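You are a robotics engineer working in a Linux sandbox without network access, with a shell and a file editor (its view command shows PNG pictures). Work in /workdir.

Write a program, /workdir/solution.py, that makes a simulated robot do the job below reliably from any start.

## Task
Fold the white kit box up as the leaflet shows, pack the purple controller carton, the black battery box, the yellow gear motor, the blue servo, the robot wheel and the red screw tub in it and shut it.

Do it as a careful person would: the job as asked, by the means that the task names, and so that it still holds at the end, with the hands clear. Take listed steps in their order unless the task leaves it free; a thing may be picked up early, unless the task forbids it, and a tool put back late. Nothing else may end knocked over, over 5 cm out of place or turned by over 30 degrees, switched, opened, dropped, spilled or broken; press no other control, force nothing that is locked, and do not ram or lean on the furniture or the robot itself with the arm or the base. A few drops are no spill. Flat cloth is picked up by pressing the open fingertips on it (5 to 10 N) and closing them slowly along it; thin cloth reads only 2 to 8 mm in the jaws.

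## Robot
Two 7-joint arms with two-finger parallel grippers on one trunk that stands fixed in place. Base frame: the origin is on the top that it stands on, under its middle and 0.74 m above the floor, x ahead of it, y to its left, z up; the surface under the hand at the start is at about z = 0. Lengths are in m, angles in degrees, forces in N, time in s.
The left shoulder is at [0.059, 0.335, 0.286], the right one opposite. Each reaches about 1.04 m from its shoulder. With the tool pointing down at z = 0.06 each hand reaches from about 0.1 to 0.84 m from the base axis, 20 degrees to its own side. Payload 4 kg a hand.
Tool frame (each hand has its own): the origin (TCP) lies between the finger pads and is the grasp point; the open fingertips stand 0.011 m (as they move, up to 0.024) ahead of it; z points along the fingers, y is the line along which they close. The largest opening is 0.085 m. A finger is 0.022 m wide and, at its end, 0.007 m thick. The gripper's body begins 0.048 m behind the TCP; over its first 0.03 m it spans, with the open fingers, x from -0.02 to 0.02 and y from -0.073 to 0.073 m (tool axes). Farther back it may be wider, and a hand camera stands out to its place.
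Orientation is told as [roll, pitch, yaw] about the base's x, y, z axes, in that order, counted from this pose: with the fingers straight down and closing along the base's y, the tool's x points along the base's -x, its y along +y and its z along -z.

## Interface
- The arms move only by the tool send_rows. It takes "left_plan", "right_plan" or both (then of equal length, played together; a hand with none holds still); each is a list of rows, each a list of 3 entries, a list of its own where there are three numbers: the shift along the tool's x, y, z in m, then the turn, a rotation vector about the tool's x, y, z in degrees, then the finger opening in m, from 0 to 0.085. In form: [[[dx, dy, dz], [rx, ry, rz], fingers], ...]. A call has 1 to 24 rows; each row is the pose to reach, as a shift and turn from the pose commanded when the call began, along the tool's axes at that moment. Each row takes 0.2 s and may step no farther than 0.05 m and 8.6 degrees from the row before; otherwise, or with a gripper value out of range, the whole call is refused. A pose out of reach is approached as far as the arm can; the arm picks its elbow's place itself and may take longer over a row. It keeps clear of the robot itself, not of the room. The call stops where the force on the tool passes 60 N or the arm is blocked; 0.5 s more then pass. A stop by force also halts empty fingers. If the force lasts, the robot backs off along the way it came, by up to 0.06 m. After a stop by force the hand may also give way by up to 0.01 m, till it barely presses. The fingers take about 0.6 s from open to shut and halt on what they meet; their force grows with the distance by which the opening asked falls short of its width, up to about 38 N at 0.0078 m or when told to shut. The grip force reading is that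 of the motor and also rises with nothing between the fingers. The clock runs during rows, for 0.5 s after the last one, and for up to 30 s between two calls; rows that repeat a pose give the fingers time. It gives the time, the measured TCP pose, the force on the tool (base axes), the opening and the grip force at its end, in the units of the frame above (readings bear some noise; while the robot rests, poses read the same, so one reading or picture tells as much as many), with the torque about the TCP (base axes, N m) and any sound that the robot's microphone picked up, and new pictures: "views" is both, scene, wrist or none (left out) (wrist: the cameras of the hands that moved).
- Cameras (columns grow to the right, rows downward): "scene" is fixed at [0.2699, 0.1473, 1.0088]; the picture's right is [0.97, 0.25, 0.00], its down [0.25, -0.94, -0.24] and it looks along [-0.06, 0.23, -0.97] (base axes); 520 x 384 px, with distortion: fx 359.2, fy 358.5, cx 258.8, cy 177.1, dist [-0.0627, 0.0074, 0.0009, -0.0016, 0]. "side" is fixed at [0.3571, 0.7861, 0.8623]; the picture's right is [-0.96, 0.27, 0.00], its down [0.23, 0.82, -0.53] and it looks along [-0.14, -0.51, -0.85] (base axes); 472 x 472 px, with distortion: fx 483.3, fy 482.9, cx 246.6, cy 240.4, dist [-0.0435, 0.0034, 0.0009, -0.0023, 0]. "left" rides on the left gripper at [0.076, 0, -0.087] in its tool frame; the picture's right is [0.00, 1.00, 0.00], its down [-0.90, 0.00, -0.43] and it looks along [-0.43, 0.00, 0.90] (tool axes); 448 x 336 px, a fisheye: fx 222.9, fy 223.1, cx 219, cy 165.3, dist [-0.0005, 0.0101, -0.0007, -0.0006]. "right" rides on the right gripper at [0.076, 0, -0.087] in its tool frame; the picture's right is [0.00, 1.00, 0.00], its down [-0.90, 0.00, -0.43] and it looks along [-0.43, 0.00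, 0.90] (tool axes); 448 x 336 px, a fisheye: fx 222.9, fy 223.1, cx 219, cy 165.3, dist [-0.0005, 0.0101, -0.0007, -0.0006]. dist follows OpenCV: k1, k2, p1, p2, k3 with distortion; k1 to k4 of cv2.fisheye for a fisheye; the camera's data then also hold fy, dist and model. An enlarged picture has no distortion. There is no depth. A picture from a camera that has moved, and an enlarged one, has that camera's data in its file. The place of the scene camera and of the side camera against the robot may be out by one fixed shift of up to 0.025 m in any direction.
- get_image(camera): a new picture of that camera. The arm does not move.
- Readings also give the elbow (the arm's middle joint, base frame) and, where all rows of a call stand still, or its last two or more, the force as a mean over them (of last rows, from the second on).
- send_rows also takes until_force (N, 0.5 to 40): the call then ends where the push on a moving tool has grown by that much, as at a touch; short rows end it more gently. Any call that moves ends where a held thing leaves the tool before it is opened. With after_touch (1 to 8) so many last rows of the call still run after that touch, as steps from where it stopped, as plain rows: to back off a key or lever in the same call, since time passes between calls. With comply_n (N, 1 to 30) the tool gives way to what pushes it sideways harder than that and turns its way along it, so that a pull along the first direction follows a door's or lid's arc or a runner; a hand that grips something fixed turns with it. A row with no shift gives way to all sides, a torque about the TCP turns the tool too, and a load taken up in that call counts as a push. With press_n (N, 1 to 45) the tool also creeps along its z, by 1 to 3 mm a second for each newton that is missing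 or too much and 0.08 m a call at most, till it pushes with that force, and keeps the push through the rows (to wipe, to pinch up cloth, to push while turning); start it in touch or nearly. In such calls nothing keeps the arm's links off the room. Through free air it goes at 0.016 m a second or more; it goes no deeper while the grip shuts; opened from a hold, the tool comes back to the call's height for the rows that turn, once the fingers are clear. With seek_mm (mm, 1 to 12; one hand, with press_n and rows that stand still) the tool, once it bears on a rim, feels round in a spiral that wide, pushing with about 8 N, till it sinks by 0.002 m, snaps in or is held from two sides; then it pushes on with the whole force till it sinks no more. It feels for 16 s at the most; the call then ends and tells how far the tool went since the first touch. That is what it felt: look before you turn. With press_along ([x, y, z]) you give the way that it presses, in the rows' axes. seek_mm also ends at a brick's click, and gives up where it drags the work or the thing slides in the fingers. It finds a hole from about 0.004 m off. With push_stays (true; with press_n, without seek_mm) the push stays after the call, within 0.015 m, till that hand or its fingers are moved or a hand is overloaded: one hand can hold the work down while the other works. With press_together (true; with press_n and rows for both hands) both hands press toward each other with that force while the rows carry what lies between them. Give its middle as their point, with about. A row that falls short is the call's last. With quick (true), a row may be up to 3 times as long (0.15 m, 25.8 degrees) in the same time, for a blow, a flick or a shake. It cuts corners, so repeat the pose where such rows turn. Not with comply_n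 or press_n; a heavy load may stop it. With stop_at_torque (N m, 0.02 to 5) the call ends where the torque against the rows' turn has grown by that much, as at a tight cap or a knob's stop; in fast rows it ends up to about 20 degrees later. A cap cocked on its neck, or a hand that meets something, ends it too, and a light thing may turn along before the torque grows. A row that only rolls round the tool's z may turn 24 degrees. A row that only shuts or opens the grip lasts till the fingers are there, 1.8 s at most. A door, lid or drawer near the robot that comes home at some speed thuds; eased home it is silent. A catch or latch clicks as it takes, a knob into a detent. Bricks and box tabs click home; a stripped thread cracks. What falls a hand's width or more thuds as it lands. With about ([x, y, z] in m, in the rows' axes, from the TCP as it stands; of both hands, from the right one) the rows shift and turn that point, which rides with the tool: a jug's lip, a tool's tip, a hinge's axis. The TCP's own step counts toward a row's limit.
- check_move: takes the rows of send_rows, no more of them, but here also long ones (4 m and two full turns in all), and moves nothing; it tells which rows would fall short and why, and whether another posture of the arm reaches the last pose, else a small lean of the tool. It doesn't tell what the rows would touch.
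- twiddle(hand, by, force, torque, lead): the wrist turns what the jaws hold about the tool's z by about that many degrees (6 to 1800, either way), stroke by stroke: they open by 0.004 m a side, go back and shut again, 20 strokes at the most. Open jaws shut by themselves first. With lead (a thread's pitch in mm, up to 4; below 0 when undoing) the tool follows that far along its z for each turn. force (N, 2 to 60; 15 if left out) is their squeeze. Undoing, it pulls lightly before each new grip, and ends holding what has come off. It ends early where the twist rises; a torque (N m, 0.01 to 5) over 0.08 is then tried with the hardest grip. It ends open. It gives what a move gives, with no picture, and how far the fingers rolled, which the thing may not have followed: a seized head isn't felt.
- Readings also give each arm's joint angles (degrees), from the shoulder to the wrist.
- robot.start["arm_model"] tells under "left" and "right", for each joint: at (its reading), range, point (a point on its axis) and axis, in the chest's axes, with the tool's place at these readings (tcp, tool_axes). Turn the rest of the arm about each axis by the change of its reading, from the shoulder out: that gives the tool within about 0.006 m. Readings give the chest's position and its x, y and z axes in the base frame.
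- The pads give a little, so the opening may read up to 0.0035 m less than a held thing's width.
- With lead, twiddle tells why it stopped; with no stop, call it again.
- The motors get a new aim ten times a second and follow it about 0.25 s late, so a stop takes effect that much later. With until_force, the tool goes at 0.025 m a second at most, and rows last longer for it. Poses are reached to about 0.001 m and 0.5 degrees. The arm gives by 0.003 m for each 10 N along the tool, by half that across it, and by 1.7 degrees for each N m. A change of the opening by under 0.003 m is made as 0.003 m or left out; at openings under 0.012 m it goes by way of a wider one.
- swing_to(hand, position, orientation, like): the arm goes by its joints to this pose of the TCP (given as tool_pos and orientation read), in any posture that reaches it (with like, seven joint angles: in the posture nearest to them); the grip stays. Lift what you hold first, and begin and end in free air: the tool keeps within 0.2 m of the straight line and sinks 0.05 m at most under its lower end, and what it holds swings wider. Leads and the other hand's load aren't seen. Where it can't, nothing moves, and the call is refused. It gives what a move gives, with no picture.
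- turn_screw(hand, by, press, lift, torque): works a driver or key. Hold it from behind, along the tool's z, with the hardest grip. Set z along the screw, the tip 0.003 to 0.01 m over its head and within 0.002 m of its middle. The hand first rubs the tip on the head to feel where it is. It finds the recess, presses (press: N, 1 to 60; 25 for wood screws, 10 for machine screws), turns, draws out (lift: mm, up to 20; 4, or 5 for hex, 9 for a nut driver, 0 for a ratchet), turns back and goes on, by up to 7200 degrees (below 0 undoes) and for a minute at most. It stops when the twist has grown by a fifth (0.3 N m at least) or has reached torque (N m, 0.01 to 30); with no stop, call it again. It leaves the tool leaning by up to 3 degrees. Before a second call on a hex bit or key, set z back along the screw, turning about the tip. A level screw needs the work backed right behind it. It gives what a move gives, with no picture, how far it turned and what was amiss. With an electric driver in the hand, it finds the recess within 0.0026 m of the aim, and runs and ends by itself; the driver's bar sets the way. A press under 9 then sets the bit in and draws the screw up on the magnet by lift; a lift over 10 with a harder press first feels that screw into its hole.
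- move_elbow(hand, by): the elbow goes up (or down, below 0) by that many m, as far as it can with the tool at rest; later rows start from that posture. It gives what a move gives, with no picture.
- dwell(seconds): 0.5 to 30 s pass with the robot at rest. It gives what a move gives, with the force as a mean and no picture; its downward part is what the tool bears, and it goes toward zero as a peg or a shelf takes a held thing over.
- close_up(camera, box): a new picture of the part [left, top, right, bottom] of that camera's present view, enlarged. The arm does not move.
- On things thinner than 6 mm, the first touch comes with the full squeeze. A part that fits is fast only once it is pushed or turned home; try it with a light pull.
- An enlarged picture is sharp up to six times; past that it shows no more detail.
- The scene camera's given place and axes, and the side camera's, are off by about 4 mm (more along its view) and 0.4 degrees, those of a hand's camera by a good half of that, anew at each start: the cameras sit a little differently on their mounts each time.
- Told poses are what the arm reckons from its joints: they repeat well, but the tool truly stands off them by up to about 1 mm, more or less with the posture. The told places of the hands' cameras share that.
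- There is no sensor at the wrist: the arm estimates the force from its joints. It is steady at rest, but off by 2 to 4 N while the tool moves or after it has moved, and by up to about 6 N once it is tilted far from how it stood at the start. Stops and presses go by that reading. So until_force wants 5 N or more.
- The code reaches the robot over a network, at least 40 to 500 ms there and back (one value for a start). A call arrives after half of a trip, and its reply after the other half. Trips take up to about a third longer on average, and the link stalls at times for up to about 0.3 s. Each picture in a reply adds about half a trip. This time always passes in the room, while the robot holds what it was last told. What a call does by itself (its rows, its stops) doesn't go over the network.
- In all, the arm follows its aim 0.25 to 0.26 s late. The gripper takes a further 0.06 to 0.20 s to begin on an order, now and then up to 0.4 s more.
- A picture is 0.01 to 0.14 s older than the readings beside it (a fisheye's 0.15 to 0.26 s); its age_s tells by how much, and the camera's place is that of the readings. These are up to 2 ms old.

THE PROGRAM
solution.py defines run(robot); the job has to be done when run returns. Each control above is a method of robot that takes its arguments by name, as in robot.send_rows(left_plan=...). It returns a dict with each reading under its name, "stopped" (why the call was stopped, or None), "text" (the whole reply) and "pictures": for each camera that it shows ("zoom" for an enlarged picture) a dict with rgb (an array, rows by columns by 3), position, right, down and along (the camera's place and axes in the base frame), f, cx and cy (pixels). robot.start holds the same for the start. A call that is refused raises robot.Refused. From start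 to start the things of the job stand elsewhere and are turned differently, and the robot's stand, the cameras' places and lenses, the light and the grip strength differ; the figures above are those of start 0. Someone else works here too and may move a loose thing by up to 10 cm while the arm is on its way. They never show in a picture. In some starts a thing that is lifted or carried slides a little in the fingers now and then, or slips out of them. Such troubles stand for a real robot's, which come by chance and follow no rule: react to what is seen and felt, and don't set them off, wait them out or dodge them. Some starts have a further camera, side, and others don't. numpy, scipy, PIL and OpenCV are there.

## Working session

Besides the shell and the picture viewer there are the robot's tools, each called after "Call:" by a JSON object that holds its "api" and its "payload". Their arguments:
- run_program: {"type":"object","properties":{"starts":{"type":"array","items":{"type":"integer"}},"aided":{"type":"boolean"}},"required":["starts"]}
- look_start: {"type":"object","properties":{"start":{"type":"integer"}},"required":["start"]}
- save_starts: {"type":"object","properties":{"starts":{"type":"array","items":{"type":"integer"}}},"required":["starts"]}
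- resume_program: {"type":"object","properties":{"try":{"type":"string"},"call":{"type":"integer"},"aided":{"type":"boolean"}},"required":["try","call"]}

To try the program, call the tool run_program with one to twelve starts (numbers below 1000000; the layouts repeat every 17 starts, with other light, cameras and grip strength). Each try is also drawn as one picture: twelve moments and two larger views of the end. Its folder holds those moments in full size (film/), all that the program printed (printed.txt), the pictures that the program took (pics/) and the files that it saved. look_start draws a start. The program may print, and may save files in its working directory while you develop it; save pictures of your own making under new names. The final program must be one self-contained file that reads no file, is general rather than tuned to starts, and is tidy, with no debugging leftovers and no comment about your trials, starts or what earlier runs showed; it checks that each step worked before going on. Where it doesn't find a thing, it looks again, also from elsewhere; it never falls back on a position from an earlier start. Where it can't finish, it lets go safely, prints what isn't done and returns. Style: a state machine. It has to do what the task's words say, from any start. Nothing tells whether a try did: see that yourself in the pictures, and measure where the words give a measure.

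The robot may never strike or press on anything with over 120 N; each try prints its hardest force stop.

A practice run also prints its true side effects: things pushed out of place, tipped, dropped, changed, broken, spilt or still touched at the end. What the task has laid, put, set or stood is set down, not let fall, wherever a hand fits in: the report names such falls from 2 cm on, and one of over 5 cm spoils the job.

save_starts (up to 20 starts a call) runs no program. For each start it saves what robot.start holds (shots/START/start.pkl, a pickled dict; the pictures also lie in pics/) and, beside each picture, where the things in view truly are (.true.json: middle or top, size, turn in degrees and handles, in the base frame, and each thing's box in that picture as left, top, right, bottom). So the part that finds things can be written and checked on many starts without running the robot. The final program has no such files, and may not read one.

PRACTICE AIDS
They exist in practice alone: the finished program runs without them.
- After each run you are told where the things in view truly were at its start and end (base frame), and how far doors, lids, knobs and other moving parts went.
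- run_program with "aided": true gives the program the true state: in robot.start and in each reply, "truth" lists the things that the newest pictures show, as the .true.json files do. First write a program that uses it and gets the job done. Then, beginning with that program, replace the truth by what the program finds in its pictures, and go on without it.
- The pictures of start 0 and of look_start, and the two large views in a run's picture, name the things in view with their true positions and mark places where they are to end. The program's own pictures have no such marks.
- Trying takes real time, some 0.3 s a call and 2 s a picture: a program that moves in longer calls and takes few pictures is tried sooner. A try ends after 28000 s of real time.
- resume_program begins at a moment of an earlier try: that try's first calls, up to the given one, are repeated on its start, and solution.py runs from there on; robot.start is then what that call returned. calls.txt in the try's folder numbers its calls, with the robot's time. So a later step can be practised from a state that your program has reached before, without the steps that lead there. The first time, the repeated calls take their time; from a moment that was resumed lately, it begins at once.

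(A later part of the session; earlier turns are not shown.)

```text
truly, at the start (base frame, m): white kit box middle [0.204, 0.225, 0.001], turned 144.0 degrees; purple controller carton middle [0.475, 0.446, 0.013], turned -140.0 degrees; white kit box inside top [0.203, 0.224, 0.002], turned 144.0 degrees; black battery box middle [0.407, 0.39, 0.013], turned -143.0 degrees; yellow gear motor middle [0.427, 0.504, 0.014], turned -139.0 degrees; blue servo middle [0.36, 0.447, 0.012], turned -142.0 degrees; robot wheel middle [0.379, 0.563, 0.013], turned -138.0 degrees; red screw tub middle [0.31, 0.507, 0.014], turned -141.0 degrees; box leaflet middle [0.382, 0.031, 0.133], turned -125.0 degrees; goods tray middle [0.393, 0.477, 0.005], turned -141.0 degrees; white kit box inner wall middle [0.298, 0.353, 0.001], turned to -0.0 degrees (shut 90.0, open 0.0); white kit box wall top middle [0.281, 0.33, 0.001], turned to -0.0 degrees (shut 90.0, open 0.0); white kit box front wall middle [0.264, 0.307, 0.001], turned to -0.0 degrees (shut 90.0, open 0.0); white kit box left back ear middle [0.247, 0.069, 0.001], turned to 0.0 degrees (shut 90.0, open 0.0); white kit box left front ear middle [0.367, 0.231, 0.001], turned to -0.0 degrees (shut 90.0, open 0.0); white kit box left side middle [0.307, 0.149, 0.001], turned to 0.0 degrees (shut 90.0, open 0.0)
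truly, at the end (base frame, m): white kit box middle [0.063, 0.158, 0.001], turned 87.0 degrees; purple controller carton middle [0.092, 0.206, 0.011], turned 177.0 degrees; black battery box middle [0.032, 0.11, 0.011], turned 177.0 degrees; yellow gear motor middle [0.094, 0.166, 0.012], turned 2.0 degrees; blue servo middle [0.033, 0.211, 0.01], turned 177.0 degrees; robot wheel middle [0.09, 0.112, 0.011], turned 142.0 degrees; red screw tub middle [0.023, 0.153, 0.012], turned 123.0 degrees; white kit box wall top middle [0.136, 0.155, 0.054], turned to 87.6 degrees (shut 90.0, open 0.0); white kit box lid flap middle [0.129, 0.155, 0.036], turned to 89.1 degrees (shut 90.0, open 0.0); white kit box front wall middle [0.138, 0.155, 0.028], turned to 89.5 degrees (shut 90.0, open 0.0); white kit box inner wall middle [0.133, 0.155, 0.028], turned to 91.6 degrees (shut 90.0, open 0.0); white kit box left front ear middle [0.132, 0.083, 0.027], turned to 89.6 degrees (shut 90.0, open 0.0); white kit box right front ear middle [0.139, 0.227, 0.027], turned to 89.6 degrees (shut 90.0, open 0.0); white kit box lid middle [0.058, 0.159, 0.056], turned to 90.5 degrees (shut 90.0, open 0.0); white kit box left lid wing middle [0.057, 0.062, 0.036], turned to 92.2 degrees (shut 90.0, open 0.0); white kit box back wall middle [-0.012, 0.162, 0.028], turned to 87.7 degrees (shut 90.0, open 0.0)
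truly, parts that move: white kit box inner wall turns from 90 (shut) to 0 (open) degrees: -0 at the start, -0 to 126 on the way, 91.6 at the end; white kit box wall top turns from 90 (shut) to 0 (open) degrees: -0 at the start, -0.1 to 91.2 on the way, 87.6 at the end; white kit box front wall turns from 90 (shut) to 0 (open) degrees: -0 at the start, -0.2 to 90.5 on the way, 89.5 at the end; white kit box left back ear turns from 90 (shut) to 0 (open) degrees: 0 at the start, -80.5 to 172 on the way, 89.9 at the end; white kit box left front ear turns from 90 (shut) to 0 (open) degrees: -0 at the start, -74.3 to 172 on the way, 89.6 at the end; white kit box left side turns from 90 (shut) to 0 (open) degrees: 0 at the start, 0 to 164.5 on the way, 90 at the end; white kit box back wall turns from 90 (shut) to 0 (open) degrees: -0 at the start, -0.5 to 90.6 on the way, 87.7 at the end; white kit box lid turns from 90 (shut) to 0 (open) degrees: 0 at the start, -1.4 to 90.5 on the way, 90.5 at the end

start 129: the program ran to its end; ended at 813 s after 409 calls; force stops 0; side effects: none; picture: runs/070_start129/film.png
truly, at the start (base frame, m): white kit box middle [0.141, 0.177, 0.001], turned -12.0 degrees; purple controller carton middle [0.115, -0.169, 0.013], turned 89.0 degrees; white kit box inside top [0.141, 0.178, 0.002], turned -12.0 degrees; black battery box middle [0.118, -0.081, 0.013], turned 86.0 degrees; yellow gear motor middle [0.191, -0.172, 0.014], turned 90.0 degrees; blue servo middle [0.192, -0.084, 0.012], turned 87.0 degrees; robot wheel middle [0.267, -0.175, 0.013], turned 91.0 degrees; red screw tub middle [0.27, -0.087, 0.014], turned 88.0 degrees; white kit box right front ear middle [0.244, 0.051, 0.001],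 turned to -0.0 degrees (shut 90.0, open 0.0); white kit box right side middle [0.265, 0.15, 0.001], turned to 0.0 degrees (shut 90.0, open 0.0); white kit box right back ear middle [0.286, 0.249, 0.001], turned to 0.0 degrees (shut 90.0, open 0.0); goods tray middle [0.193, -0.128, 0.005], turned 88.0 degrees; white kit box front wall middle [0.119, 0.078, 0.001], turned to -0.0 degrees (shut 90.0, open 0.0); white kit box wall top middle [0.113, 0.05, 0.001], turned to -0.0 degrees (shut 90.0, open 0.0); white kit box inner wall middle [0.107, 0.022, 0.001], turned to -0.0 degrees (shut 90.0, open 0.0); white kit box back wall middle [0.162, 0.276, 0.001], turned to -0.0 degrees (shut 90.0, open 0.0)
truly, at the end (base frame, m): white kit box middle [0.241, 0.16, 0.001], turned -12.0 degrees; white kit box inside top [0.241, 0.161, 0.002], turned -12.0 degrees; black battery box middle [0.2, 0.196, 0.011], turned 79.0 degrees; yellow gear motor middle [0.235, 0.125, 0.012], turned -100.0 degrees; blue servo middle [0.297, 0.182, 0.01], turned 80.0 degrees; robot wheel middle [0.191, 0.143, 0.011], turned 127.0 degrees; red screw tub middle [0.243, 0.202, 0.012], turned 63.0 degrees; white kit box wall top middle [0.227, 0.089, 0.054], turned to 87.0 degrees (shut 90.0, open 0.0); white kit box front wall middle [0.226, 0.086, 0.028], turned to 89.5 degrees (shut 90.0, open 0.0); white kit box inner wall middle [0.227, 0.092, 0.028], turned to 92.2 degrees (shut 90.0, open 0.0); white kit box lid flap middle [0.228, 0.094, 0.028], turned to 89.1 degrees (shut 90.0, open 0.0); white kit box right front ear middle [0.297, 0.074, 0.027], turned to 89.6 degrees (shut 90.0, open 0.0); white kit box left front ear middle [0.156, 0.103, 0.028], turned to 89.6 degrees (shut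 90.0, open 0.0); white kit box lid middle [0.242, 0.163, 0.052], turned to 91.2 degrees (shut 90.0, open 0.0); white kit box right lid wing middle [0.336, 0.141, 0.032], turned to 91.8 degrees (shut 90.0, open 0.0); white kit box right side middle [0.34, 0.14, 0.028], turned to 89.7 degrees (shut 90.0, open 0.0)
truly, parts that move: white kit box right front ear turns from 90 (shut) to 0 (open) degrees: -0 at the start, -76.1 to 172 on the way, 89.6 at the end; white kit box right side turns from 90 (shut) to 0 (open) degrees: 0 at the start, 0 to 165.3 on the way, 89.7 at the end; white kit box right back ear turns from 90 (shut) to 0 (open) degrees: 0 at the start, -82 to 172 on the way, 89.8 at the end; white kit box front wall turns from 90 (shut) to 0 (open) degrees: -0 at the start, -0 to 90.5 on the way, 89.5 at the end; white kit box wall top turns from 90 (shut) to 0 (open) degrees: -0 at the start, -0.2 to 88.5 on the way, 87 at the end; white kit box inner wall turns from 90 (shut) to 0 (open) degrees: -0 at the start, -0.2 to 126.2 on the way, 92.2 at the end; white kit box back wall turns from 90 (shut) to 0 (open) degrees: -0 at the start, -0.4 to 90.5 on the way, 90.2 at the end; white kit box left side turns from 90 (shut) to 0 (open) degrees: 0 at the start, 0 to 164.6 on the way, 89.1 at the end

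start 130: the program ran to its end; ended at 1112 s after 456 calls; force stops 0; side effects: none; picture: runs/070_start130/film.png
truly, at the start (base frame, m): white kit box middle [0.219, 0.214, 0.001], turned 124.0 degrees; purple controller carton middle [0.482, 0.481, 0.013], turned -143.0 degrees; white kit box inside top [0.218, 0.213, 0.002], turned 124.0 degrees; black battery box middle [0.411, 0.43, 0.013], turned -146.0 degrees; yellow gear motor middle [0.438, 0.543, 0.014], turned -142.0 degrees; blue servo middle [0.367, 0.49, 0.012], turned -145.0 degrees; robot wheel middle [0.393, 0.605, 0.013], turned -141.0 degrees; red screw tub middle [0.322, 0.553, 0.014], turned -144.0 degrees; box leaflet middle [0.381, -0.032, 0.133], turned -130.0 degrees; white kit box left side middle [0.291, 0.108, 0.001], turned to 0.0 degrees (shut 90.0, open 0.0); white kit box left front ear middle [0.374, 0.166, 0.001], turned to -0.0 degrees (shut 90.0, open 0.0); white kit box left back ear middle [0.208, 0.052, 0.001], turned to 0.0 degrees (shut 90.0, open 0.0); goods tray middle [0.402, 0.517, 0.005], turned -144.0 degrees; white kit box front wall middle [0.302, 0.271, 0.001], turned to -0.0 degrees (shut 90.0, open 0.0); white kit box wall top middle [0.326, 0.287, 0.001], turned to -0.0 degrees (shut 90.0, open 0.0); white kit box inner wall middle [0.349, 0.303, 0.001], turned to -0.0 degrees (shut 90.0, open 0.0)
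truly, at the end (base frame, m): white kit box middle [0.212, 0.148, 0.001], turned -10.0 degrees; purple controller carton middle [0.257, 0.109, 0.011], turned 78.0 degrees; white kit box inside top [0.212, 0.149, 0.002], turned -10.0 degrees; black battery box middle [0.167, 0.183, 0.011], turned 80.0 degrees; yellow gear motor middle [0.214, 0.133, 0.012], turned 80.0 degrees; blue servo middle [0.267, 0.169, 0.01], turned 81.0 degrees; robot wheel middle [0.162, 0.128, 0.011], turned 148.0 degrees; red screw tub middle [0.219, 0.184, 0.012], turned 154.0 degrees; white kit box wall top middle [0.199, 0.076, 0.054], turned to 85.8 degrees (shut 90.0, open 0.0); white kit box lid flap middle [0.2, 0.082, 0.032], turned to 88.1 degrees (shut 90.0, open 0.0); white kit box front wall middle [0.198, 0.074, 0.028], turned to 89.5 degrees (shut 90.0, open 0.0); white kit box inner wall middle [0.199, 0.079, 0.028], turned to 93.4 degrees (shut 90.0, open 0.0); white kit box right front ear middle [0.269, 0.064, 0.027], turned to 89.6 degrees (shut 90.0, open 0.0); white kit box left front ear middle [0.128, 0.089, 0.028], turned to 89.6 degrees (shut 90.0, open 0.0); white kit box lid middle [0.213, 0.153, 0.054], turned to 91.8 degrees (shut 90.0, open 0.0); box leaflet middle [0.381, -0.032, 0.133], turned -130.0 degrees
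truly, parts that move: white kit box left side turns from 90 (shut) to 0 (open) degrees: 0 at the start, 0 to 164.8 on the way, 89.3 at the end; white kit box left front ear turns from 90 (shut) to 0 (open) degrees: -0 at the start, -74.8 to 172 on the way, 89.6 at the end; white kit box left back ear turns from 90 (shut) to 0 (open) degrees: 0 at the start, -81.6 to 172 on the way, 93.8 at the end; white kit box front wall turns from 90 (shut) to 0 (open) degrees: -0 at the start, -0 to 90.5 on the way, 89.5 at the end; white kit box wall top turns from 90 (shut) to 0 (open) degrees: -0 at the start, -0 to 87.6 on the way, 85.8 at the end; white kit box inner wall turns from 90 (shut) to 0 (open) degrees: -0 at the start, -0 to 126.1 on the way, 93.4 at the end; white kit box back wall turns from 90 (shut) to 0 (open) degrees: -0 at the start, -0.6 to 90.5 on the way, 90 at the end; white kit box lid turns from 90 (shut) to 0 (open) degrees: 0 at the start, -0.2 to 91.8 on the way, 91.8 at the end

start 131: the program ran to its end; ended at 1245 s after 638 calls; force stops 0; side effects: none; picture: runs/070_start131/film.png
truly, at the start (base frame, m): white kit box middle [0.108, 0.122, 0.001], turned 124.0 degrees; purple controller carton middle [0.405, 0.376, 0.013], turned -133.0 degrees; white kit box inside top [0.107, 0.121, 0.002], turned 124.0 degrees; black battery box middle [0.344, 0.313, 0.013], turned -136.0 degrees; yellow gear motor middle [0.35, 0.429, 0.014], turned -132.0 degrees; blue servo middle [0.291, 0.364, 0.012], turned -135.0 degrees; robot wheel middle [0.295, 0.482, 0.013], turned -131.0 degrees; red screw tub middle [0.234, 0.418, 0.014], turned -134.0 degrees; box leaflet middle [0.257, -0.102, 0.133], turned -146.0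 degrees; white kit box left front ear middle [0.264, 0.073, 0.001], turned to -0.0 degrees (shut 90.0, open 0.0); white kit box left side middle [0.18, 0.016, 0.001], turned to 0.0 degrees (shut 90.0, open 0.0); white kit box inner wall middle [0.24, 0.211, 0.001], turned to -0.0 degrees (shut 90.0, open 0.0); white kit box wall top middle [0.216, 0.195, 0.001], turned to -0.0 degrees (shut 90.0, open 0.0); white kit box front wall middle [0.192, 0.179, 0.001], turned to -0.0 degrees (shut 90.0, open 0.0); yellow polishing cloth middle [0.554, 0.238, 0.018], its own corners [[0.592, 0.172, 0.001], [0.662, 0.221, 0.007], [0.478, 0.282, 0.001], [0.459, 0.156, 0.001]], 29% lying open; white kit box left back ear middle [0.096, -0.04, 0.001], turned to 0.0 degrees (shut 90.0, open 0.0)
truly, at the end (base frame, m): white kit box middle [-0.035, 0.159, 0.001], turned 93.0 degrees; purple controller carton middle [-0.013, 0.208, 0.011], turned 3.0 degrees; black battery box middle [-0.061, 0.106, 0.011], turned 3.0 degrees; yellow gear motor middle [-0.004, 0.167, 0.012], turned -2.0 degrees; blue servo middle [-0.072, 0.207, 0.01], turned -177.0 degrees; robot wheel middle [-0.006, 0.114, 0.011], turned 65.0 degrees; red screw tub middle [-0.072, 0.151, 0.012], turned -41.0 degrees; white kit box wall top middle [0.037, 0.163, 0.054], turned to 89.5 degrees (shut 90.0, open 0.0); white kit box lid flap middle [0.031, 0.163, 0.037], turned to 89.4 degrees (shut 90.0, open 0.0); white kit box front wall middle [0.039, 0.163, 0.028], turned to 89.5 degrees (shut 90.0, open 0.0); white kit box inner wall middle [0.034, 0.163, 0.028], turned to 89.7 degrees (shut 90.0, open 0.0); white kit box left front ear middle [0.041, 0.091, 0.027], turned to 89.6 degrees (shut 90.0, open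 0.0); white kit box right front ear middle [0.033, 0.235, 0.028], turned to 89.6 degrees (shut 90.0, open 0.0); white kit box lid middle [-0.041, 0.159, 0.057], turned to 90.2 degrees (shut 90.0, open 0.0); white kit box left lid wing middle [-0.032, 0.063, 0.036], turned to 91.4 degrees (shut 90.0, open 0.0); white kit box left side middle [-0.03, 0.059, 0.028], turned to 89.9 degrees (shut 90.0, open 0.0)
truly, parts that move: white kit box left front ear turns from 90 (shut) to 0 (open) degrees: -0 at the start, -75.6 to 172 on the way, 89.6 at the end; white kit box left side turns from 90 (shut) to 0 (open) degrees: 0 at the start, 0 to 165 on the way, 89.9 at the end; white kit box inner wall turns from 90 (shut) to 0 (open) degrees: -0 at the start, -0 to 106.3 on the way, 89.7 at the end; white kit box wall top turns from 90 (shut) to 0 (open) degrees: -0 at the start, -0.1 to 92 on the way, 89.5 at the end; white kit box front wall turns from 90 (shut) to 0 (open) degrees: -0 at the start, -0 to 90.4 on the way, 89.5 at the end; white kit box left back ear turns from 90 (shut) to 0 (open) degrees: 0 at the start, -82 to 172 on the way, 89.7 at the end; white kit box back wall turns from 90 (shut) to 0 (open) degrees: -0 at the start, -0.2 to 90.5 on the way, 90 at the end; white kit box left lid wing turns from 90 (shut) to 0 (open) degrees: 0 at the start, 0 to 172 on the way, 91.4 at the end

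start 132: the program ran to its end; ended at 1095 s after 554 calls; force stops 0; side effects: none; picture: runs/070_start132/film.png
truly, at the start (base frame, m): white kit box middle [0.116, 0.126, 0.001], turned 113.0 degrees; purple controller carton middle [0.416, 0.439, 0.013], turned -118.0 degrees; white kit box inside top [0.115, 0.125, 0.002], turned 113.0 degrees; black battery box middle [0.373, 0.362, 0.013], turned -121.0 degrees; yellow gear motor middle [0.35, 0.476, 0.014], turned -117.0 degrees; blue servo middle [0.308, 0.398, 0.012], turned -120.0 degrees; robot wheel middle [0.283, 0.513, 0.013], turned -116.0 degrees; red screw tub middle [0.24, 0.436, 0.014], turned -119.0 degrees; box leaflet middle [0.365, -0.054, 0.133], turned -135.0 degrees; white kit box left front ear middle [0.259, 0.048, 0.001], turned to -0.0 degrees (shut 90.0, open 0.0); goods tray middle [0.328, 0.437, 0.005], turned -119.0 degrees; white kit box inner wall middle [0.263, 0.187, 0.001], turned to -0.0 degrees (shut 90.0, open 0.0); white kit box wall top middle [0.236, 0.176, 0.001], turned to -0.0 degrees (shut 90.0, open 0.0); white kit box front wall middle [0.21, 0.165, 0.001], turned to -0.0 degrees (shut 90.0, open 0.0); white kit box left side middle [0.166, 0.008, 0.001], turned to 0.0 degrees (shut 90.0, open 0.0); yellow polishing cloth middle [0.554, 0.238, 0.018], its own corners [[0.592, 0.172, 0.001], [0.662, 0.221, 0.007], [0.478, 0.282, 0.001], [0.459, 0.156, 0.001]], 29% lying open
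truly, at the end (base frame, m): white kit box middle [-0.024, 0.168, 0.001], turned 83.0 degrees; purple controller carton middle [0.006, 0.211, 0.011], turned 172.0 degrees; white kit box inside top [-0.025, 0.169, 0.002], turned 83.0 degrees; black battery box middle [-0.058, 0.121, 0.011], turned -8.0 degrees; yellow gear motor middle [0.007, 0.164, 0.012], turned -5.0 degrees; blue servo middle [-0.051, 0.223, 0.01], turned 173.0 degrees; robot wheel middle [-0.005, 0.119, 0.011], turned 117.0 degrees; red screw tub middle [-0.062, 0.173, 0.012], turned -61.0 degrees; white kit box wall top middle [0.048, 0.159, 0.054], turned to 86.0 degrees (shut 90.0, open 0.0); white kit box lid flap middle [0.042, 0.16, 0.034], turned to 88.4 degrees (shut 90.0, open 0.0); white kit box front wall middle [0.05, 0.159, 0.028], turned to 89.5 degrees (shut 90.0, open 0.0); white kit box inner wall middle [0.045, 0.159, 0.028], turned to 93.2 degrees (shut 90.0, open 0.0); white kit box left front ear middle [0.038, 0.088, 0.028], turned to 89.6 degrees (shut 90.0, open 0.0); white kit box right front ear middle [0.057, 0.23, 0.028], turned to 89.6 degrees (shut 90.0, open 0.0); white kit box lid middle [-0.03, 0.169, 0.055], turned to 91.4 degrees (shut 90.0, open 0.0); white kit box left lid wing middle [-0.039, 0.072, 0.035], turned to 91.4 degrees (shut 90.0, open 0.0)
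truly, parts that move: white kit box left front ear turns from 90 (shut) to 0 (open) degrees: -0 at the start, -75.4 to 172 on the way, 89.6 at the end; white kit box inner wall turns from 90 (shut) to 0 (open) degrees: -0 at the start, -0 to 126.3 on the way, 93.2 at the end; white kit box wall top turns from 90 (shut) to 0 (open) degrees: -0 at the start, -0 to 90.9 on the way, 86 at the end; white kit box front wall turns from 90 (shut) to 0 (open) degrees: -0 at the start, -0.1 to 90.5 on the way, 89.5 at the end; white kit box left side turns from 90 (shut) to 0 (open) degrees: 0 at the start, 0 to 164.9 on the way, 89.4 at the end; white kit box left back ear turns from 90 (shut) to 0 (open) degrees: 0 at the start, -82 to 172 on the way, 90 at the end; white kit box back wall turns from 90 (shut) to 0 (open) degrees: -0 at the start, -0.2 to 90.5 on the way, 90.4 at the end; white kit box lid turns from 90 (shut) to 0 (open) degrees: 0 at the start, -0.7 to 91.4 on the way, 91.4 at the end

start 135: the program ran to its end; ended at 1051 s after 579 calls; force stops 0; side effects: none; picture: runs/070_start135/film.png
truly, at the start (base frame, m): white kit box middle [0.209, 0.176, 0.001], turned 139.0 degrees; purple controller carton middle [0.471, 0.452, 0.013], turned -145.0 degrees; white kit box inside top [0.208, 0.175, 0.002], turned 139.0 degrees; black battery box middle [0.398, 0.403, 0.013], turned -148.0 degrees; yellow gear motor middle [0.428, 0.515, 0.014], turned -144.0 degrees; blue servo middle [0.356, 0.464, 0.012], turned -147.0 degrees; robot wheel middle [0.386, 0.578, 0.013], turned -143.0 degrees; red screw tub middle [0.313, 0.529, 0.014], turned -146.0 degrees; box leaflet middle [0.384, -0.043, 0.133], turned -135.0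 degrees; white kit box left side middle [0.306, 0.093, 0.001], turned to 0.0 degrees (shut 90.0, open 0.0); white kit box left back ear middle [0.24, 0.017, 0.001], turned to 0.0 degrees (shut 90.0, open 0.0); white kit box left front ear middle [0.372, 0.17, 0.001], turned to -0.0 degrees (shut 90.0, open 0.0); white kit box left lid wing middle [0.167, -0.054, 0.001], turned to 0.0 degrees (shut 90.0, open 0.0); goods tray middle [0.392, 0.49, 0.005], turned -146.0 degrees; white kit box back wall middle [0.143, 0.099, 0.001], turned to -0.0 degrees (shut 90.0, open 0.0); white kit box front wall middle [0.275, 0.253, 0.001], turned to -0.0 degrees (shut 90.0, open 0.0)
truly, at the end (base frame, m): white kit box middle [0.206, 0.117, 0.001], turned -29.0 degrees; white kit box inside top [0.207, 0.119, 0.002], turned -29.0 degrees; white kit box wall top middle [0.17, 0.054, 0.054], turned to 91.4 degrees (shut 90.0, open 0.0); white kit box front wall middle [0.169, 0.052, 0.028], turned to 89.5 degrees (shut 90.0, open 0.0); white kit box inner wall middle [0.172, 0.057, 0.028], turned to 87.8 degrees (shut 90.0, open 0.0); white kit box lid flap middle [0.173, 0.059, 0.028], turned to 87.3 degrees (shut 90.0, open 0.0); white kit box lid middle [0.208, 0.122, 0.052], turned to 92.7 degrees (shut 90.0, open 0.0); white kit box left lid wing middle [0.122, 0.167, 0.032], turned to 91.5 degrees (shut 90.0, open 0.0); white kit box back wall middle [0.243, 0.183, 0.028], turned to 88.7 degrees (shut 90.0, open 0.0); white kit box left side middle [0.118, 0.167, 0.028], turned to 89.5 degrees (shut 90.0, open 0.0); white kit box right lid wing middle [0.291, 0.071, 0.032], turned to 91.7 degrees (shut 90.0, open 0.0); white kit box right side middle [0.294, 0.068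, 0.028], turned to 89.3 degrees (shut 90.0, open 0.0); box leaflet middle [0.384, -0.043, 0.133], turned -135.0 degrees; goods tray middle [0.392, 0.49, 0.005], turned -146.0 degrees; yellow polishing cloth middle [0.624, 0.309, 0.018], its own corners [[0.663, 0.242, 0.001], [0.733, 0.291, 0.007], [0.549, 0.353, 0.001], [0.529, 0.226, 0.001]], 29% lying open
truly, parts that move: white kit box left side turns from 90 (shut) to 0 (open) degrees: 0 at the start, 0 to 164.9 on the way, 89.5 at the end; white kit box left back ear turns from 90 (shut) to 0 (open) degrees: 0 at the start, -82 to 172 on the way, 89.6 at the end; white kit box left front ear turns from 90 (shut) to 0 (open) degrees: -0 at the start, -75.3 to 172 on the way, 89.6 at the end; white kit box left lid wing turns from 90 (shut) to 0 (open) degrees: 0 at the start, 0 to 172 on the way, 91.5 at the end; white kit box back wall turns from 90 (shut) to 0 (open) degrees: -0 at the start, -0.5 to 90.5 on the way, 88.7 at the end; white kit box front wall turns from 90 (shut) to 0 (open) degrees: -0 at the start, -0.1 to 90.5 on the way, 89.5 at the end; white kit box wall top turns from 90 (shut) to 0 (open) degrees: -0 at the start, -0 to 91.8 on the way, 91.4 at the end; white kit box inner wall turns from 90 (shut) to 0 (open) degrees: -0 at the start, -0 to 110.7 on the way, 87.8 at the end

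start 141: the program ran to its end; ended at 1265 s after 645 calls; force stops 0; side effects: none; picture: runs/070_start141/film.png
truly, at the start (base frame, m): white kit box middle [0.138, 0.11, 0.001], turned 126.0 degrees; purple controller carton middle [0.389, 0.397, 0.013], turned -139.0 degrees; white kit box inside top [0.137, 0.109, 0.002], turned 126.0 degrees; black battery box middle [0.322, 0.341, 0.013], turned -142.0 degrees; yellow gear motor middle [0.34, 0.455, 0.014], turned -138.0 degrees; blue servo middle [0.274, 0.397, 0.012], turned -141.0 degrees; robot wheel middle [0.291, 0.514, 0.013], turned -137.0 degrees; red screw tub middle [0.224, 0.457, 0.014], turned -140.0 degrees; box leaflet middle [0.319, -0.067, 0.133], turned -143.0 degrees; white kit box left front ear middle [0.295, 0.067, 0.001], turned to -0.0 degrees (shut 90.0, open 0.0); white kit box inner wall middle [0.266, 0.203, 0.001], turned to -0.0 degrees (shut 90.0, open 0.0); white kit box left side middle [0.213, 0.007, 0.001], turned to 0.0 degrees (shut 90.0, open 0.0); white kit box wall top middle [0.243, 0.186, 0.001], turned to -0.0 degrees (shut 90.0, open 0.0); white kit box front wall middle [0.22, 0.169, 0.001], turned to -0.0 degrees (shut 90.0, open 0.0); goods tray middle [0.307, 0.427, 0.005], turned -140.0 degrees; yellow polishing cloth middle [0.554, 0.238, 0.018], its own corners [[0.592, 0.172, 0.001], [0.662, 0.221, 0.007], [0.478, 0.282, 0.001], [0.459, 0.156, 0.001]], 29% lying open
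truly, at the end (base frame, m): white kit box middle [-0.021, 0.17, 0.001], turned 83.0 degrees; purple controller carton middle [0.011, 0.215, 0.011], turned 173.0 degrees; white kit box inside top [-0.022, 0.17, 0.002], turned 83.0 degrees; black battery box middle [-0.053, 0.123, 0.011], turned -8.0 degrees; yellow gear motor middle [-0.003, 0.166, 0.012], turned 177.0 degrees; blue servo middle [0.355, 0.452, 0.012], turned -138.0 degrees; robot wheel middle [0.005, 0.121, 0.011], turned 80.0 degrees; red screw tub middle [-0.053, 0.176, 0.012], turned -83.0 degrees; white kit box wall top middle [0.051, 0.161, 0.055], turned to 76.6 degrees (shut 90.0, open 0.0); white kit box inner wall middle [0.049, 0.161, 0.029], turned to 102.4 degrees (shut 90.0, open 0.0); white kit box front wall middle [0.054, 0.161, 0.028], turned to 89.6 degrees (shut 90.0, open 0.0); white kit box left front ear middle [0.043, 0.09, 0.028], turned to 89.6 degrees (shut 90.0, open 0.0); white kit box right side middle [-0.008, 0.271, 0.028], turned to 89.1 degrees (shut 90.0, open 0.0); white kit box left side middle [-0.033, 0.069, 0.028], turned to 89.1 degrees (shut 90.0, open 0.0); white kit box right back ear middle [-0.079, 0.251, 0.028], turned to 99.0 degrees (shut 90.0, open 0.0); white kit box left back ear middle [-0.1, 0.106, 0.028], turned to 93.1 degrees (shut 90.0, open 0.0)
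truly, parts that move: white kit box left front ear turns from 90 (shut) to 0 (open) degrees: -0 at the start, -75.4 to 172 on the way, 89.6 at the end; white kit box inner wall turns from 90 (shut) to 0 (open) degrees: -0 at the start, -0.1 to 124.7 on the way, 102.4 at the end; white kit box left side turns from 90 (shut) to 0 (open) degrees: 0 at the start, 0 to 165 on the way, 89.1 at the end; white kit box wall top turns from 90 (shut) to 0 (open) degrees: -0 at the start, -0 to 90.3 on the way, 76.6 at the end; white kit box front wall turns from 90 (shut) to 0 (open) degrees: -0 at the start, -0 to 90.5 on the way, 89.6 at the end; white kit box left back ear turns from 90 (shut) to 0 (open) degrees: 0 at the start, -82 to 172 on the way, 93.1 at the end; white kit box right side turns from 90 (shut) to 0 (open) degrees: 0 at the start, 0 to 163.9 on the way, 89.1 at the end; white kit box back wall turns from 90 (shut) to 0 (open) degrees: -0 at the start, -0.3 to 25.1 on the way, 24.7 at the end

start 148: the program ran to its end; ended at 1434 s after 714 calls; force stops 0; side effects: none; picture: runs/070_start148/film.png
truly, at the start (base frame, m): white kit box middle [0.108, 0.122, 0.001], turned 124.0 degrees; purple controller carton middle [0.405, 0.376, 0.013], turned -133.0 degrees; white kit box inside top [0.107, 0.121, 0.002], turned 124.0 degrees; black battery box middle [0.344, 0.313, 0.013], turned -136.0 degrees; yellow gear motor middle [0.35, 0.429, 0.014], turned -132.0 degrees; blue servo middle [0.291, 0.364, 0.012], turned -135.0 degrees; robot wheel middle [0.295, 0.482, 0.013], turned -131.0 degrees; red screw tub middle [0.234, 0.418, 0.014], turned -134.0 degrees; box leaflet middle [0.257, -0.102, 0.133], turned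 -146.0 degrees; white kit box left front ear middle [0.264, 0.073, 0.001], turned to -0.0 degrees (shut 90.0, open 0.0); white kit box left side middle [0.18, 0.016, 0.001], turned to 0.0 degrees (shut 90.0, open 0.0); goods tray middle [0.32, 0.397, 0.005], turned -134.0 degrees; white kit box inner wall middle [0.24, 0.211, 0.001], turned to -0.0 degrees (shut 90.0, open 0.0); white kit box wall top middle [0.216, 0.195, 0.001], turned to -0.0 degrees (shut 90.0, open 0.0); white kit box front wall middle [0.192, 0.179, 0.001], turned to -0.0 degrees (shut 90.0, open 0.0); yellow polishing cloth middle [0.554, 0.238, 0.018], its own corners [[0.592, 0.172, 0.001], [0.662, 0.221, 0.007], [0.478, 0.282, 0.001], [0.459, 0.156, 0.001]], 29% lying open
truly, at the end (base frame, m): white kit box middle [-0.052, 0.147, 0.001], turned 51.0 degrees; purple controller carton middle [-0.003, 0.167, 0.011], turned 141.0 degrees; black battery box middle [-0.106, 0.128, 0.011], turned -39.0 degrees; yellow gear motor middle [-0.043, 0.141, 0.012], turned 138.0 degrees; blue servo middle [-0.046, 0.209, 0.01], turned -39.0 degrees; robot wheel middle [-0.063, 0.094, 0.011], turned -30.0 degrees; red screw tub middle [-0.082, 0.175, 0.012], turned -64.0 degrees; white kit box wall top middle [0.004, 0.101, 0.054], turned to 87.5 degrees (shut 90.0, open 0.0); white kit box lid flap middle [-0.001, 0.105, 0.033], turned to 88.4 degrees (shut 90.0, open 0.0); white kit box front wall middle [0.006, 0.099, 0.028], turned to 89.5 degrees (shut 90.0, open 0.0); white kit box inner wall middle [0.002, 0.103, 0.028], turned to 91.7 degrees (shut 90.0, open 0.0); white kit box right front ear middle [0.049, 0.157, 0.028], turned to 89.6 degrees (shut 90.0, open 0.0); white kit box left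 front ear middle [-0.041, 0.045, 0.027], turned to 89.6 degrees (shut 90.0, open 0.0); white kit box lid middle [-0.056, 0.15, 0.055], turned to 91.4 degrees (shut 90.0, open 0.0); white kit box right lid wing middle [0.008, 0.223, 0.034], turned to 92.2 degrees (shut 90.0, open 0.0); white kit box right side middle [0.012, 0.225, 0.028], turned to 89.4 degrees (shut 90.0, open 0.0)
truly, parts that move: white kit box left front ear turns from 90 (shut) to 0 (open) degrees: -0 at the start, -75.5 to 172 on the way, 89.6 at the end; white kit box left side turns from 90 (shut) to 0 (open) degrees: 0 at the start, 0 to 165.1 on the way, 90.1 at the end; white kit box inner wall turns from 90 (shut) to 0 (open) degrees: -0 at the start, -0 to 126.6 on the way, 91.7 at the end; white kit box wall top turns from 90 (shut) to 0 (open) degrees: -0 at the start, -0 to 90.6 on the way, 87.5 at the end; white kit box front wall turns from 90 (shut) to 0 (open) degrees: -0 at the start, -0 to 90.5 on the way, 89.5 at the end; white kit box right front ear turns from 90 (shut) to 0 (open) degrees: -0 at the start, -72.4 to 172 on the way, 89.6 at the end; white kit box back wall turns from 90 (shut) to 0 (open) degrees: -0 at the start, -1.4 to 90.6 on the way, 90.5 at the end; white kit box right back ear turns from 90 (shut) to 0 (open) degrees: 0 at the start, -75.9 to 172 on the way, 92.1 at the end

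start 149: the program ran to its end; ended at 1259 s after 626 calls; force stops 0; side effects: none; picture: runs/070_start149/film.png
truly, at the start (base frame, m): white kit box middle [0.116, 0.126, 0.001], turned 113.0 degrees; purple controller carton middle [0.416, 0.439, 0.013], turned -118.0 degrees; white kit box inside top [0.115, 0.125, 0.002], turned 113.0 degrees; black battery box middle [0.373, 0.362, 0.013], turned -121.0 degrees; yellow gear motor middle [0.35, 0.476, 0.014], turned -117.0 degrees; blue servo middle [0.308, 0.398, 0.012], turned -120.0 degrees; robot wheel middle [0.283, 0.513, 0.013], turned -116.0 degrees; red screw tub middle [0.24, 0.436, 0.014], turned -119.0 degrees; box leaflet middle [0.365, -0.054, 0.133], turned -135.0 degrees; white kit box left front ear middle [0.259, 0.048, 0.001], turned to -0.0 degrees (shut 90.0, open 0.0); goods tray middle [0.328, 0.437, 0.005], turned -119.0 degrees; white kit box left side middle [0.166, 0.008, 0.001], turned to 0.0 degrees (shut 90.0, open 0.0); white kit box inner wall middle [0.263, 0.187, 0.001], turned to -0.0 degrees (shut 90.0, open 0.0); white kit box wall top middle [0.236, 0.176, 0.001], turned to -0.0 degrees (shut 90.0, open 0.0); white kit box front wall middle [0.21, 0.165, 0.001], turned to -0.0 degrees (shut 90.0, open 0.0); yellow polishing cloth middle [0.554, 0.238, 0.018], its own corners [[0.592, 0.172, 0.001], [0.662, 0.221, 0.007], [0.478, 0.282, 0.001], [0.459, 0.156, 0.001]], 29% lying open
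truly, at the end (base frame, m): white kit box middle [-0.026, 0.169, 0.001], turned 80.0 degrees; purple controller carton middle [0.005, 0.211, 0.011], turned 170.0 degrees; white kit box inside top [-0.027, 0.169, 0.002], turned 80.0 degrees; black battery box middle [-0.064, 0.123, 0.011], turned -11.0 degrees; yellow gear motor middle [0.006, 0.169, 0.012], turned -16.0 degrees; blue servo middle [-0.05, 0.224, 0.01], turned 170.0 degrees; robot wheel middle [-0.01, 0.12, 0.011], turned 113.0 degrees; red screw tub middle [-0.065, 0.168, 0.012], turned -44.0 degrees; white kit box wall top middle [0.046, 0.156, 0.054], turned to 88.8 degrees (shut 90.0, open 0.0); white kit box front wall middle [0.048, 0.155, 0.028], turned to 89.5 degrees (shut 90.0, open 0.0); white kit box inner wall middle [0.043, 0.156, 0.028], turned to 90.4 degrees (shut 90.0, open 0.0); white kit box lid flap middle [0.04, 0.157, 0.027], turned to 88.3 degrees (shut 90.0, open 0.0); white kit box right front ear middle [0.058, 0.227, 0.028], turned to 89.6 degrees (shut 90.0, open 0.0); white kit box left front ear middle [0.033, 0.085, 0.027], turned to 89.6 degrees (shut 90.0, open 0.0); white kit box lid middle [-0.029, 0.169, 0.052], turned to 91.9 degrees (shut 90.0, open 0.0); white kit box right lid wing middle [-0.009, 0.264, 0.031], turned to 91.6 degrees (shut 90.0, open 0.0)
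truly, parts that move: white kit box left front ear turns from 90 (shut) to 0 (open) degrees: -0 at the start, -75.7 to 172 on the way, 89.6 at the end; white kit box left side turns from 90 (shut) to 0 (open) degrees: 0 at the start, 0 to 165.1 on the way, 90 at the end; white kit box inner wall turns from 90 (shut) to 0 (open) degrees: -0 at the start, -0 to 121.3 on the way, 90.4 at the end; white kit box wall top turns from 90 (shut) to 0 (open) degrees: -0 at the start, -0 to 92.9 on the way, 88.8 at the end; white kit box front wall turns from 90 (shut) to 0 (open) degrees: -0 at the start, -0.1 to 90.4 on the way, 89.5 at the end; white kit box back wall turns from 90 (shut) to 0 (open) degrees: -0 at the start, -0.3 to 90.5 on the way, 90 at the end; white kit box right side turns from 90 (shut) to 0 (open) degrees: 0 at the start, 0 to 164.4 on the way, 89.2 at the end; white kit box left back ear turns from 90 (shut) to 0 (open) degrees: 0 at the start, -82 to 172 on the way, 89.6 at the end
```

```bash
cd /workdir; ./F.sh 070 | grep -vE "^  \?|sound click" | sed -E 's/ ?(slide|ls|rs|lfe|rfe|lbe|rbe|fw|iw|lock|lw|rw|tf|survey|count|seek):?@[0-9]+//g' | grep -v '^ *$' | cut -c1-240
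```

```text
# runs/070_start119 
  NO SIDE
 bw@326 +bs@346 +pcc@366 +ygm@398 +rst@430 +bbb@454 
 + l@522 
  The box is folded, packed and shut.
  END t=1128
# runs/070_start124 
  stopped send_rows stopped in row 6 (right hand): the force on the tool changed by as much as was asked; the commanded pose now lies on the row's line, as far along as the tool got
  stopped send_rows stopped in row 4 (right hand): the force on the tool changed by as much as was asked; the commanded pose now lies on the row's line, as far along as the tool got
 bw@358 +ygm@401 +rst@429 +bbb@452 
 +bs@476 +pcc@502 + 
 l@579 
  The box is folded, packed and shut.
  END t=1174
# runs/070_start127 
 bw@337 
 +bbb@363 +bs@383 +pcc@408 
 +ygm@438 
 +rst@459 
 + 
 l@535 
  The box is folded, packed and shut.
  END t=1062
# runs/070_start128 
  NO SIDE
 bw@373 
  stopped send_rows stopped in row 2 (right hand): the arm was blocked (upper arm on something outside); the commanded pose is now the measured one
  back wall: stopped in row 2 (right hand): the arm was blocked (upper arm on something outside); the commanded pose is now the measured one
 recover:@389 
  stopped send_rows stopped in row 4 (right hand): the arm was blocked (upper arm on something outside); the commanded pose is now the measured one
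  !!-> FAILED bw=3/? ld=-3/? pinch None moved 46,0  votes [     0  -5729 -10385  -9618 -12466  -6315]
 bw@407 
  rilesc lost box 181,111,69 d1.0 err 0.7,-5.5,-0.5 tf=53/60
 bw@420 
  rilesc lost box 180,111,69 d1.0 err 0.5,-4.9,-0.3 tf=53/60
 bw@430 
  rilesc lost box 177,112,70 d1.1 err -0.3,-1.3,0.4 tf=54/60
 bw@439 
  rilesc lost box 177,112,70 d1.0 err 0.1,-1.5,0.4 tf=54/60
 bw@448 
  rilesc lost box 177,113,70 d1.0 err 0.9,-1.7,0.2 tf=54/60 rw=83/92
 bw@457 
  rilesc lost box 177,114,70 d0.9 err 1.9,-1.0,0.2 tf=54/60 rw=83/92
 bw@478 
  rilesc lost box 182,109,67 d0.9 err 0.8,-1.3,0.8 tf=52/61 rw=83/92
 bw@492 
  stopped send_rows stopped in row 22 (right hand): the arm was blocked (upper arm on something outside); the commanded pose is now the measured one
  back wall: stopped in row 22 (right hand): the arm was blocked (upper arm on something outside); the commanded pose is now the measured one
 recover:@502 +bbb@522 +ygm@542 +pcc@561 + +rst@598 +bs@616 l@647 
  The box is folded, packed and shut.
  END t=1384
# runs/070_start129 
  NO SIDE
 bw@247 +ygm@268 +rst@289 +bbb@309 + +pcc@345 +bs@365 l@388 
  The box is folded, packed and shut.
  END t=812
# runs/070_start130 
  NO SIDE
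 bw@270 +pcc@291 +bs@310 +ygm@349 + +bbb@386 +rst@406 l@430 
  The box is folded, packed and shut.
  END t=1109
# runs/070_start131 
  NO SIDE
  stopped send_rows stopped in row 3 (right hand): the force on the tool changed by as much as was asked; the commanded pose now lies on the row's line, as far along as the tool got
  stopped send_rows stopped in row 3 (right hand): the force on the tool changed by as much as was asked; the commanded pose now lies on the row's line, as far along as the tool got
  move None
 bw@422 +bbb@448 +rst@470 +bs@490 +ygm@537 +pcc@562 + l@613 
  The box is folded, packed and shut.
  END t=1244
# runs/070_start132 
  NO SIDE
  stopped send_rows stopped in row 5 (right hand): the force on the tool changed by as much as was asked; the commanded pose now lies on the row's line, as far along as the tool got
 bw@356 +bbb@382 +ygm@402 +bs@422 +rst@445 + +pcc@502 l@529 
  The box is folded, packed and shut.
  END t=1094
# runs/070_start135 
  stopped send_rows stopped in row 13 (left hand): the held thing left the tool; the commanded pose is now the measured one
  !!-> FAILED rw=1/? pinch None moved 3,-1  votes [    0 -1075 -3281 -5725 -6528 -6588]
  !!-> FAILED rw=1/? pinch None moved 1,0  votes [    0  -678 -2491 -4540 -4972 -5024]
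 bw@376 +bbb@407 +ygm@440 +rst@460 + +pcc@502 +bs@522 l@558 
  The box is folded, packed and shut.
  END t=1050
# runs/070_start141 
  stopped send_rows stopped in row 6 (right hand): the force on the tool changed by as much as was asked; the commanded pose now lies on the row's line, as far along as the tool got
  stopped send_rows stopped in row 4 (right hand): the force on the tool changed by as much as was asked; the commanded pose now lies on the row's line, as far along as the tool got
  !!-> FAILED rbe=-5/? pinch 0.0288 moved 7,-5  votes [-1200  -616     0  -135  -311  -752  -259]
 bw@411 +bbb@436 +ygm@459 +bs@482 
 +rst@497 + +bs@543 +pcc@553 +bs@576 +bs@586 +bs@594 +bs@602 +bs@610 +bs@618 +bs@626 +bs@634 give_up:@642 
  Not done: blue servo, lid
  END t=1264
# runs/070_start148 
  NO SIDE
  stopped send_rows stopped in row 3 (right hand): the force on the tool changed by as much as was asked; the commanded pose now lies on the row's line, as far along as the tool got
  stopped send_rows stopped in row 3 (right hand): the force on the tool changed by as much as was asked; the commanded pose now lies on the row's line, as far along as the tool got
  move None
 bw@404 
  !!-> FAILED bw=6/? ld=30/? pinch None moved 3,0  votes [   0    0 -277 -207 -999  -27]
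 bw@456 
 +rst@504 +bs@534 +bs@554 +bbb@582 + 
 + +ygm@642 +pcc@665 l@688 
  The box is folded, packed and shut.
  END t=1433
# runs/070_start149 
  NO SIDE
  stopped send_rows stopped in row 4 (right hand): the force on the tool changed by as much as was asked; the commanded pose now lies on the row's line, as far along as the tool got
  stopped send_rows stopped in row 3 (right hand): the force on the tool changed by as much as was asked; the commanded pose now lies on the row's line, as far along as the tool got
  stopped send_rows stopped in row 4 (right hand): the force on the tool changed by as much as was asked; the commanded pose now lies on the row's line, as far along as the tool got
 bw@412 +bbb@438 +ygm@462 +rst@487 + +bs@531 +pcc@558 
  stopped send_rows stopped in row 4 (right hand): the force on the tool changed by as much as was asked; the commanded pose now lies on the row's line, as far along as the tool got
 l@591 
  The box is folded, packed and shut.
  END t=1258
```

```bash
cd /workdir && awk '/call=482/{f=1} f' runs/070_start141/log.txt | cut -c1-170 | head -90
```

```text
FETCH blue servo t=995 call=482 
     item servo right True err -0.5,0.8,0 
     item servo right True err -16.9,-11.4,0 
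SEEK purple controller carton t=1012 call=492 
     item servo right True err 0.2,1.7,0 
FETCH red screw tub t=1015 call=497 
     item tub right True err 0.0,-0.2,0 
     item tub right True err 0.3,0.7,0 
STOW red screw tub t=1028 call=506 
     risc seen box -30,175,76 d1.4 err -0.4,-1.9,-0.9 
     item tub right True err 0.7,0.4,0 
FETCH robot wheel t=1044 call=517 
     item wheel left True err 0.1,0.3,0 
     item wheel left True err -1.4,-0.3,0 
STOW robot wheel t=1075 call=531 
     lesc seen box -29,175,76 d1.4 err -0.3,-2.6,-0.6 
     item wheel left True err -2.6,0.6,0 
FETCH blue servo t=1097 call=543 
SLIDE blue servo t=1097 call=543 
     move ('right', {'wall': 'front wall'}, 3, array([-0.03 ,  0.175]), 81)
     risc seen box -31,172,76 d1.2 err 1.4,-0.9,-0.5 
     risc seen box -27,174,81 d1.1 err 1.1,-1.0,0.2 
FETCH purple controller carton t=1116 call=553 
     item carton right True err 1.7,2.8,0 
     item carton right True err 0.2,1.5,0 
STOW purple controller carton t=1131 call=563 
     risc seen box -27,174,81 d1.0 err 1.1,-0.9,0.1 
     item carton right True err 1.0,0.6,0 
FETCH blue servo t=1153 call=576 
SLIDE blue servo t=1153 call=576 
     move ('right', {'wall': 'front wall'}, 3, array([-0.01 ,  0.175]), 76)
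     risc seen box -27,176,81 d1.0 err -0.5,-1.7,0.2 
     risc seen box -7,175,76 d1.1 err 0.8,-2.2,0.4 wt=90/83
FETCH blue servo t=1172 call=586 
SLIDE blue servo t=1172 call=586 
     move ('right', {'wall': 'front wall'}, 2, array([-0.025,  0.175]), 76)
     risc seen box -8,175,76 d0.9 err 0.6,-1.6,0.4 wt=90/83
     risc seen box -24,173,76 d1.2 err 0.2,-1.1,-0.5 wt=90/82 iw=90/97
FETCH blue servo t=1185 call=594 
SLIDE blue servo t=1185 call=594 
     move ('right', {'wall': 'front wall'}, 2, array([-0.007,  0.174]), 76)
     risc seen box -24,174,76 d1.0 err 0.7,-1.1,-0.5 wt=90/82 iw=90/97
     risc seen box -5,174,76 d1.1 err 0.5,-1.2,-0.2 wt=90/81 iw=90/98
FETCH blue servo t=1197 call=602 
SLIDE blue servo t=1197 call=602 
     move ('right', {'wall': 'front wall'}, 2, array([-0.023,  0.174]), 77)
     risc seen box -5,174,76 d0.9 err 0.2,-1.0,-0.2 wt=90/81 iw=90/98
     risc seen box -22,173,77 d1.1 err 0.6,-1.8,0.1 wt=90/80 iw=90/99
FETCH blue servo t=1210 call=610 
SLIDE blue servo t=1210 call=610 
     move ('right', {'wall': 'front wall'}, 2, array([-0.004,  0.173]), 77)
     risc seen box -22,173,77 d0.9 err 0.8,-1.5,0.1 wt=90/80 iw=90/99
     risc seen box -3,171,77 d1.1 err 0.9,-1.4,-0.5 wt=90/79 iw=90/100
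FETCH blue servo t=1222 call=618 
SLIDE blue servo t=1222 call=618 
     move ('right', {'wall': 'front wall'}, 3, array([-0.021,  0.172]), 82)
     risc seen box -3,171,77 d0.9 err 0.9,-1.2,-0.5 wt=90/79 iw=90/100
     risc seen box -20,171,82 d1.2 err 1.6,-1.4,0.5 wt=90/78 iw=90/101
FETCH blue servo t=1236 call=626 
SLIDE blue servo t=1236 call=626 
     move ('right', {'wall': 'front wall'}, 3, array([-0.003,  0.171]), 77)
     risc seen box -20,171,82 d0.9 err 1.8,-1.3,0.5 wt=90/78 iw=90/101
     risc seen box -1,171,77 d1.2 err 1.6,-1.7,-0.4 wt=90/77 iw=90/102
FETCH blue servo t=1247 call=634 
SLIDE blue servo t=1247 call=634 
     move ('right', {'wall': 'front wall'}, 3, array([-0.02 ,  0.171]), 83)
     risc seen box -2,171,77 d1.0 err 1.4,-1.6,-0.3 wt=90/77 iw=90/102
     risc seen box -18,170,82 d1.2 err 0.9,-2.0,-0.1 wt=90/77 iw=90/102
GIVE_UP blue servo t=1260 call=642 
Not done: blue servo, lid
END t=1264
```

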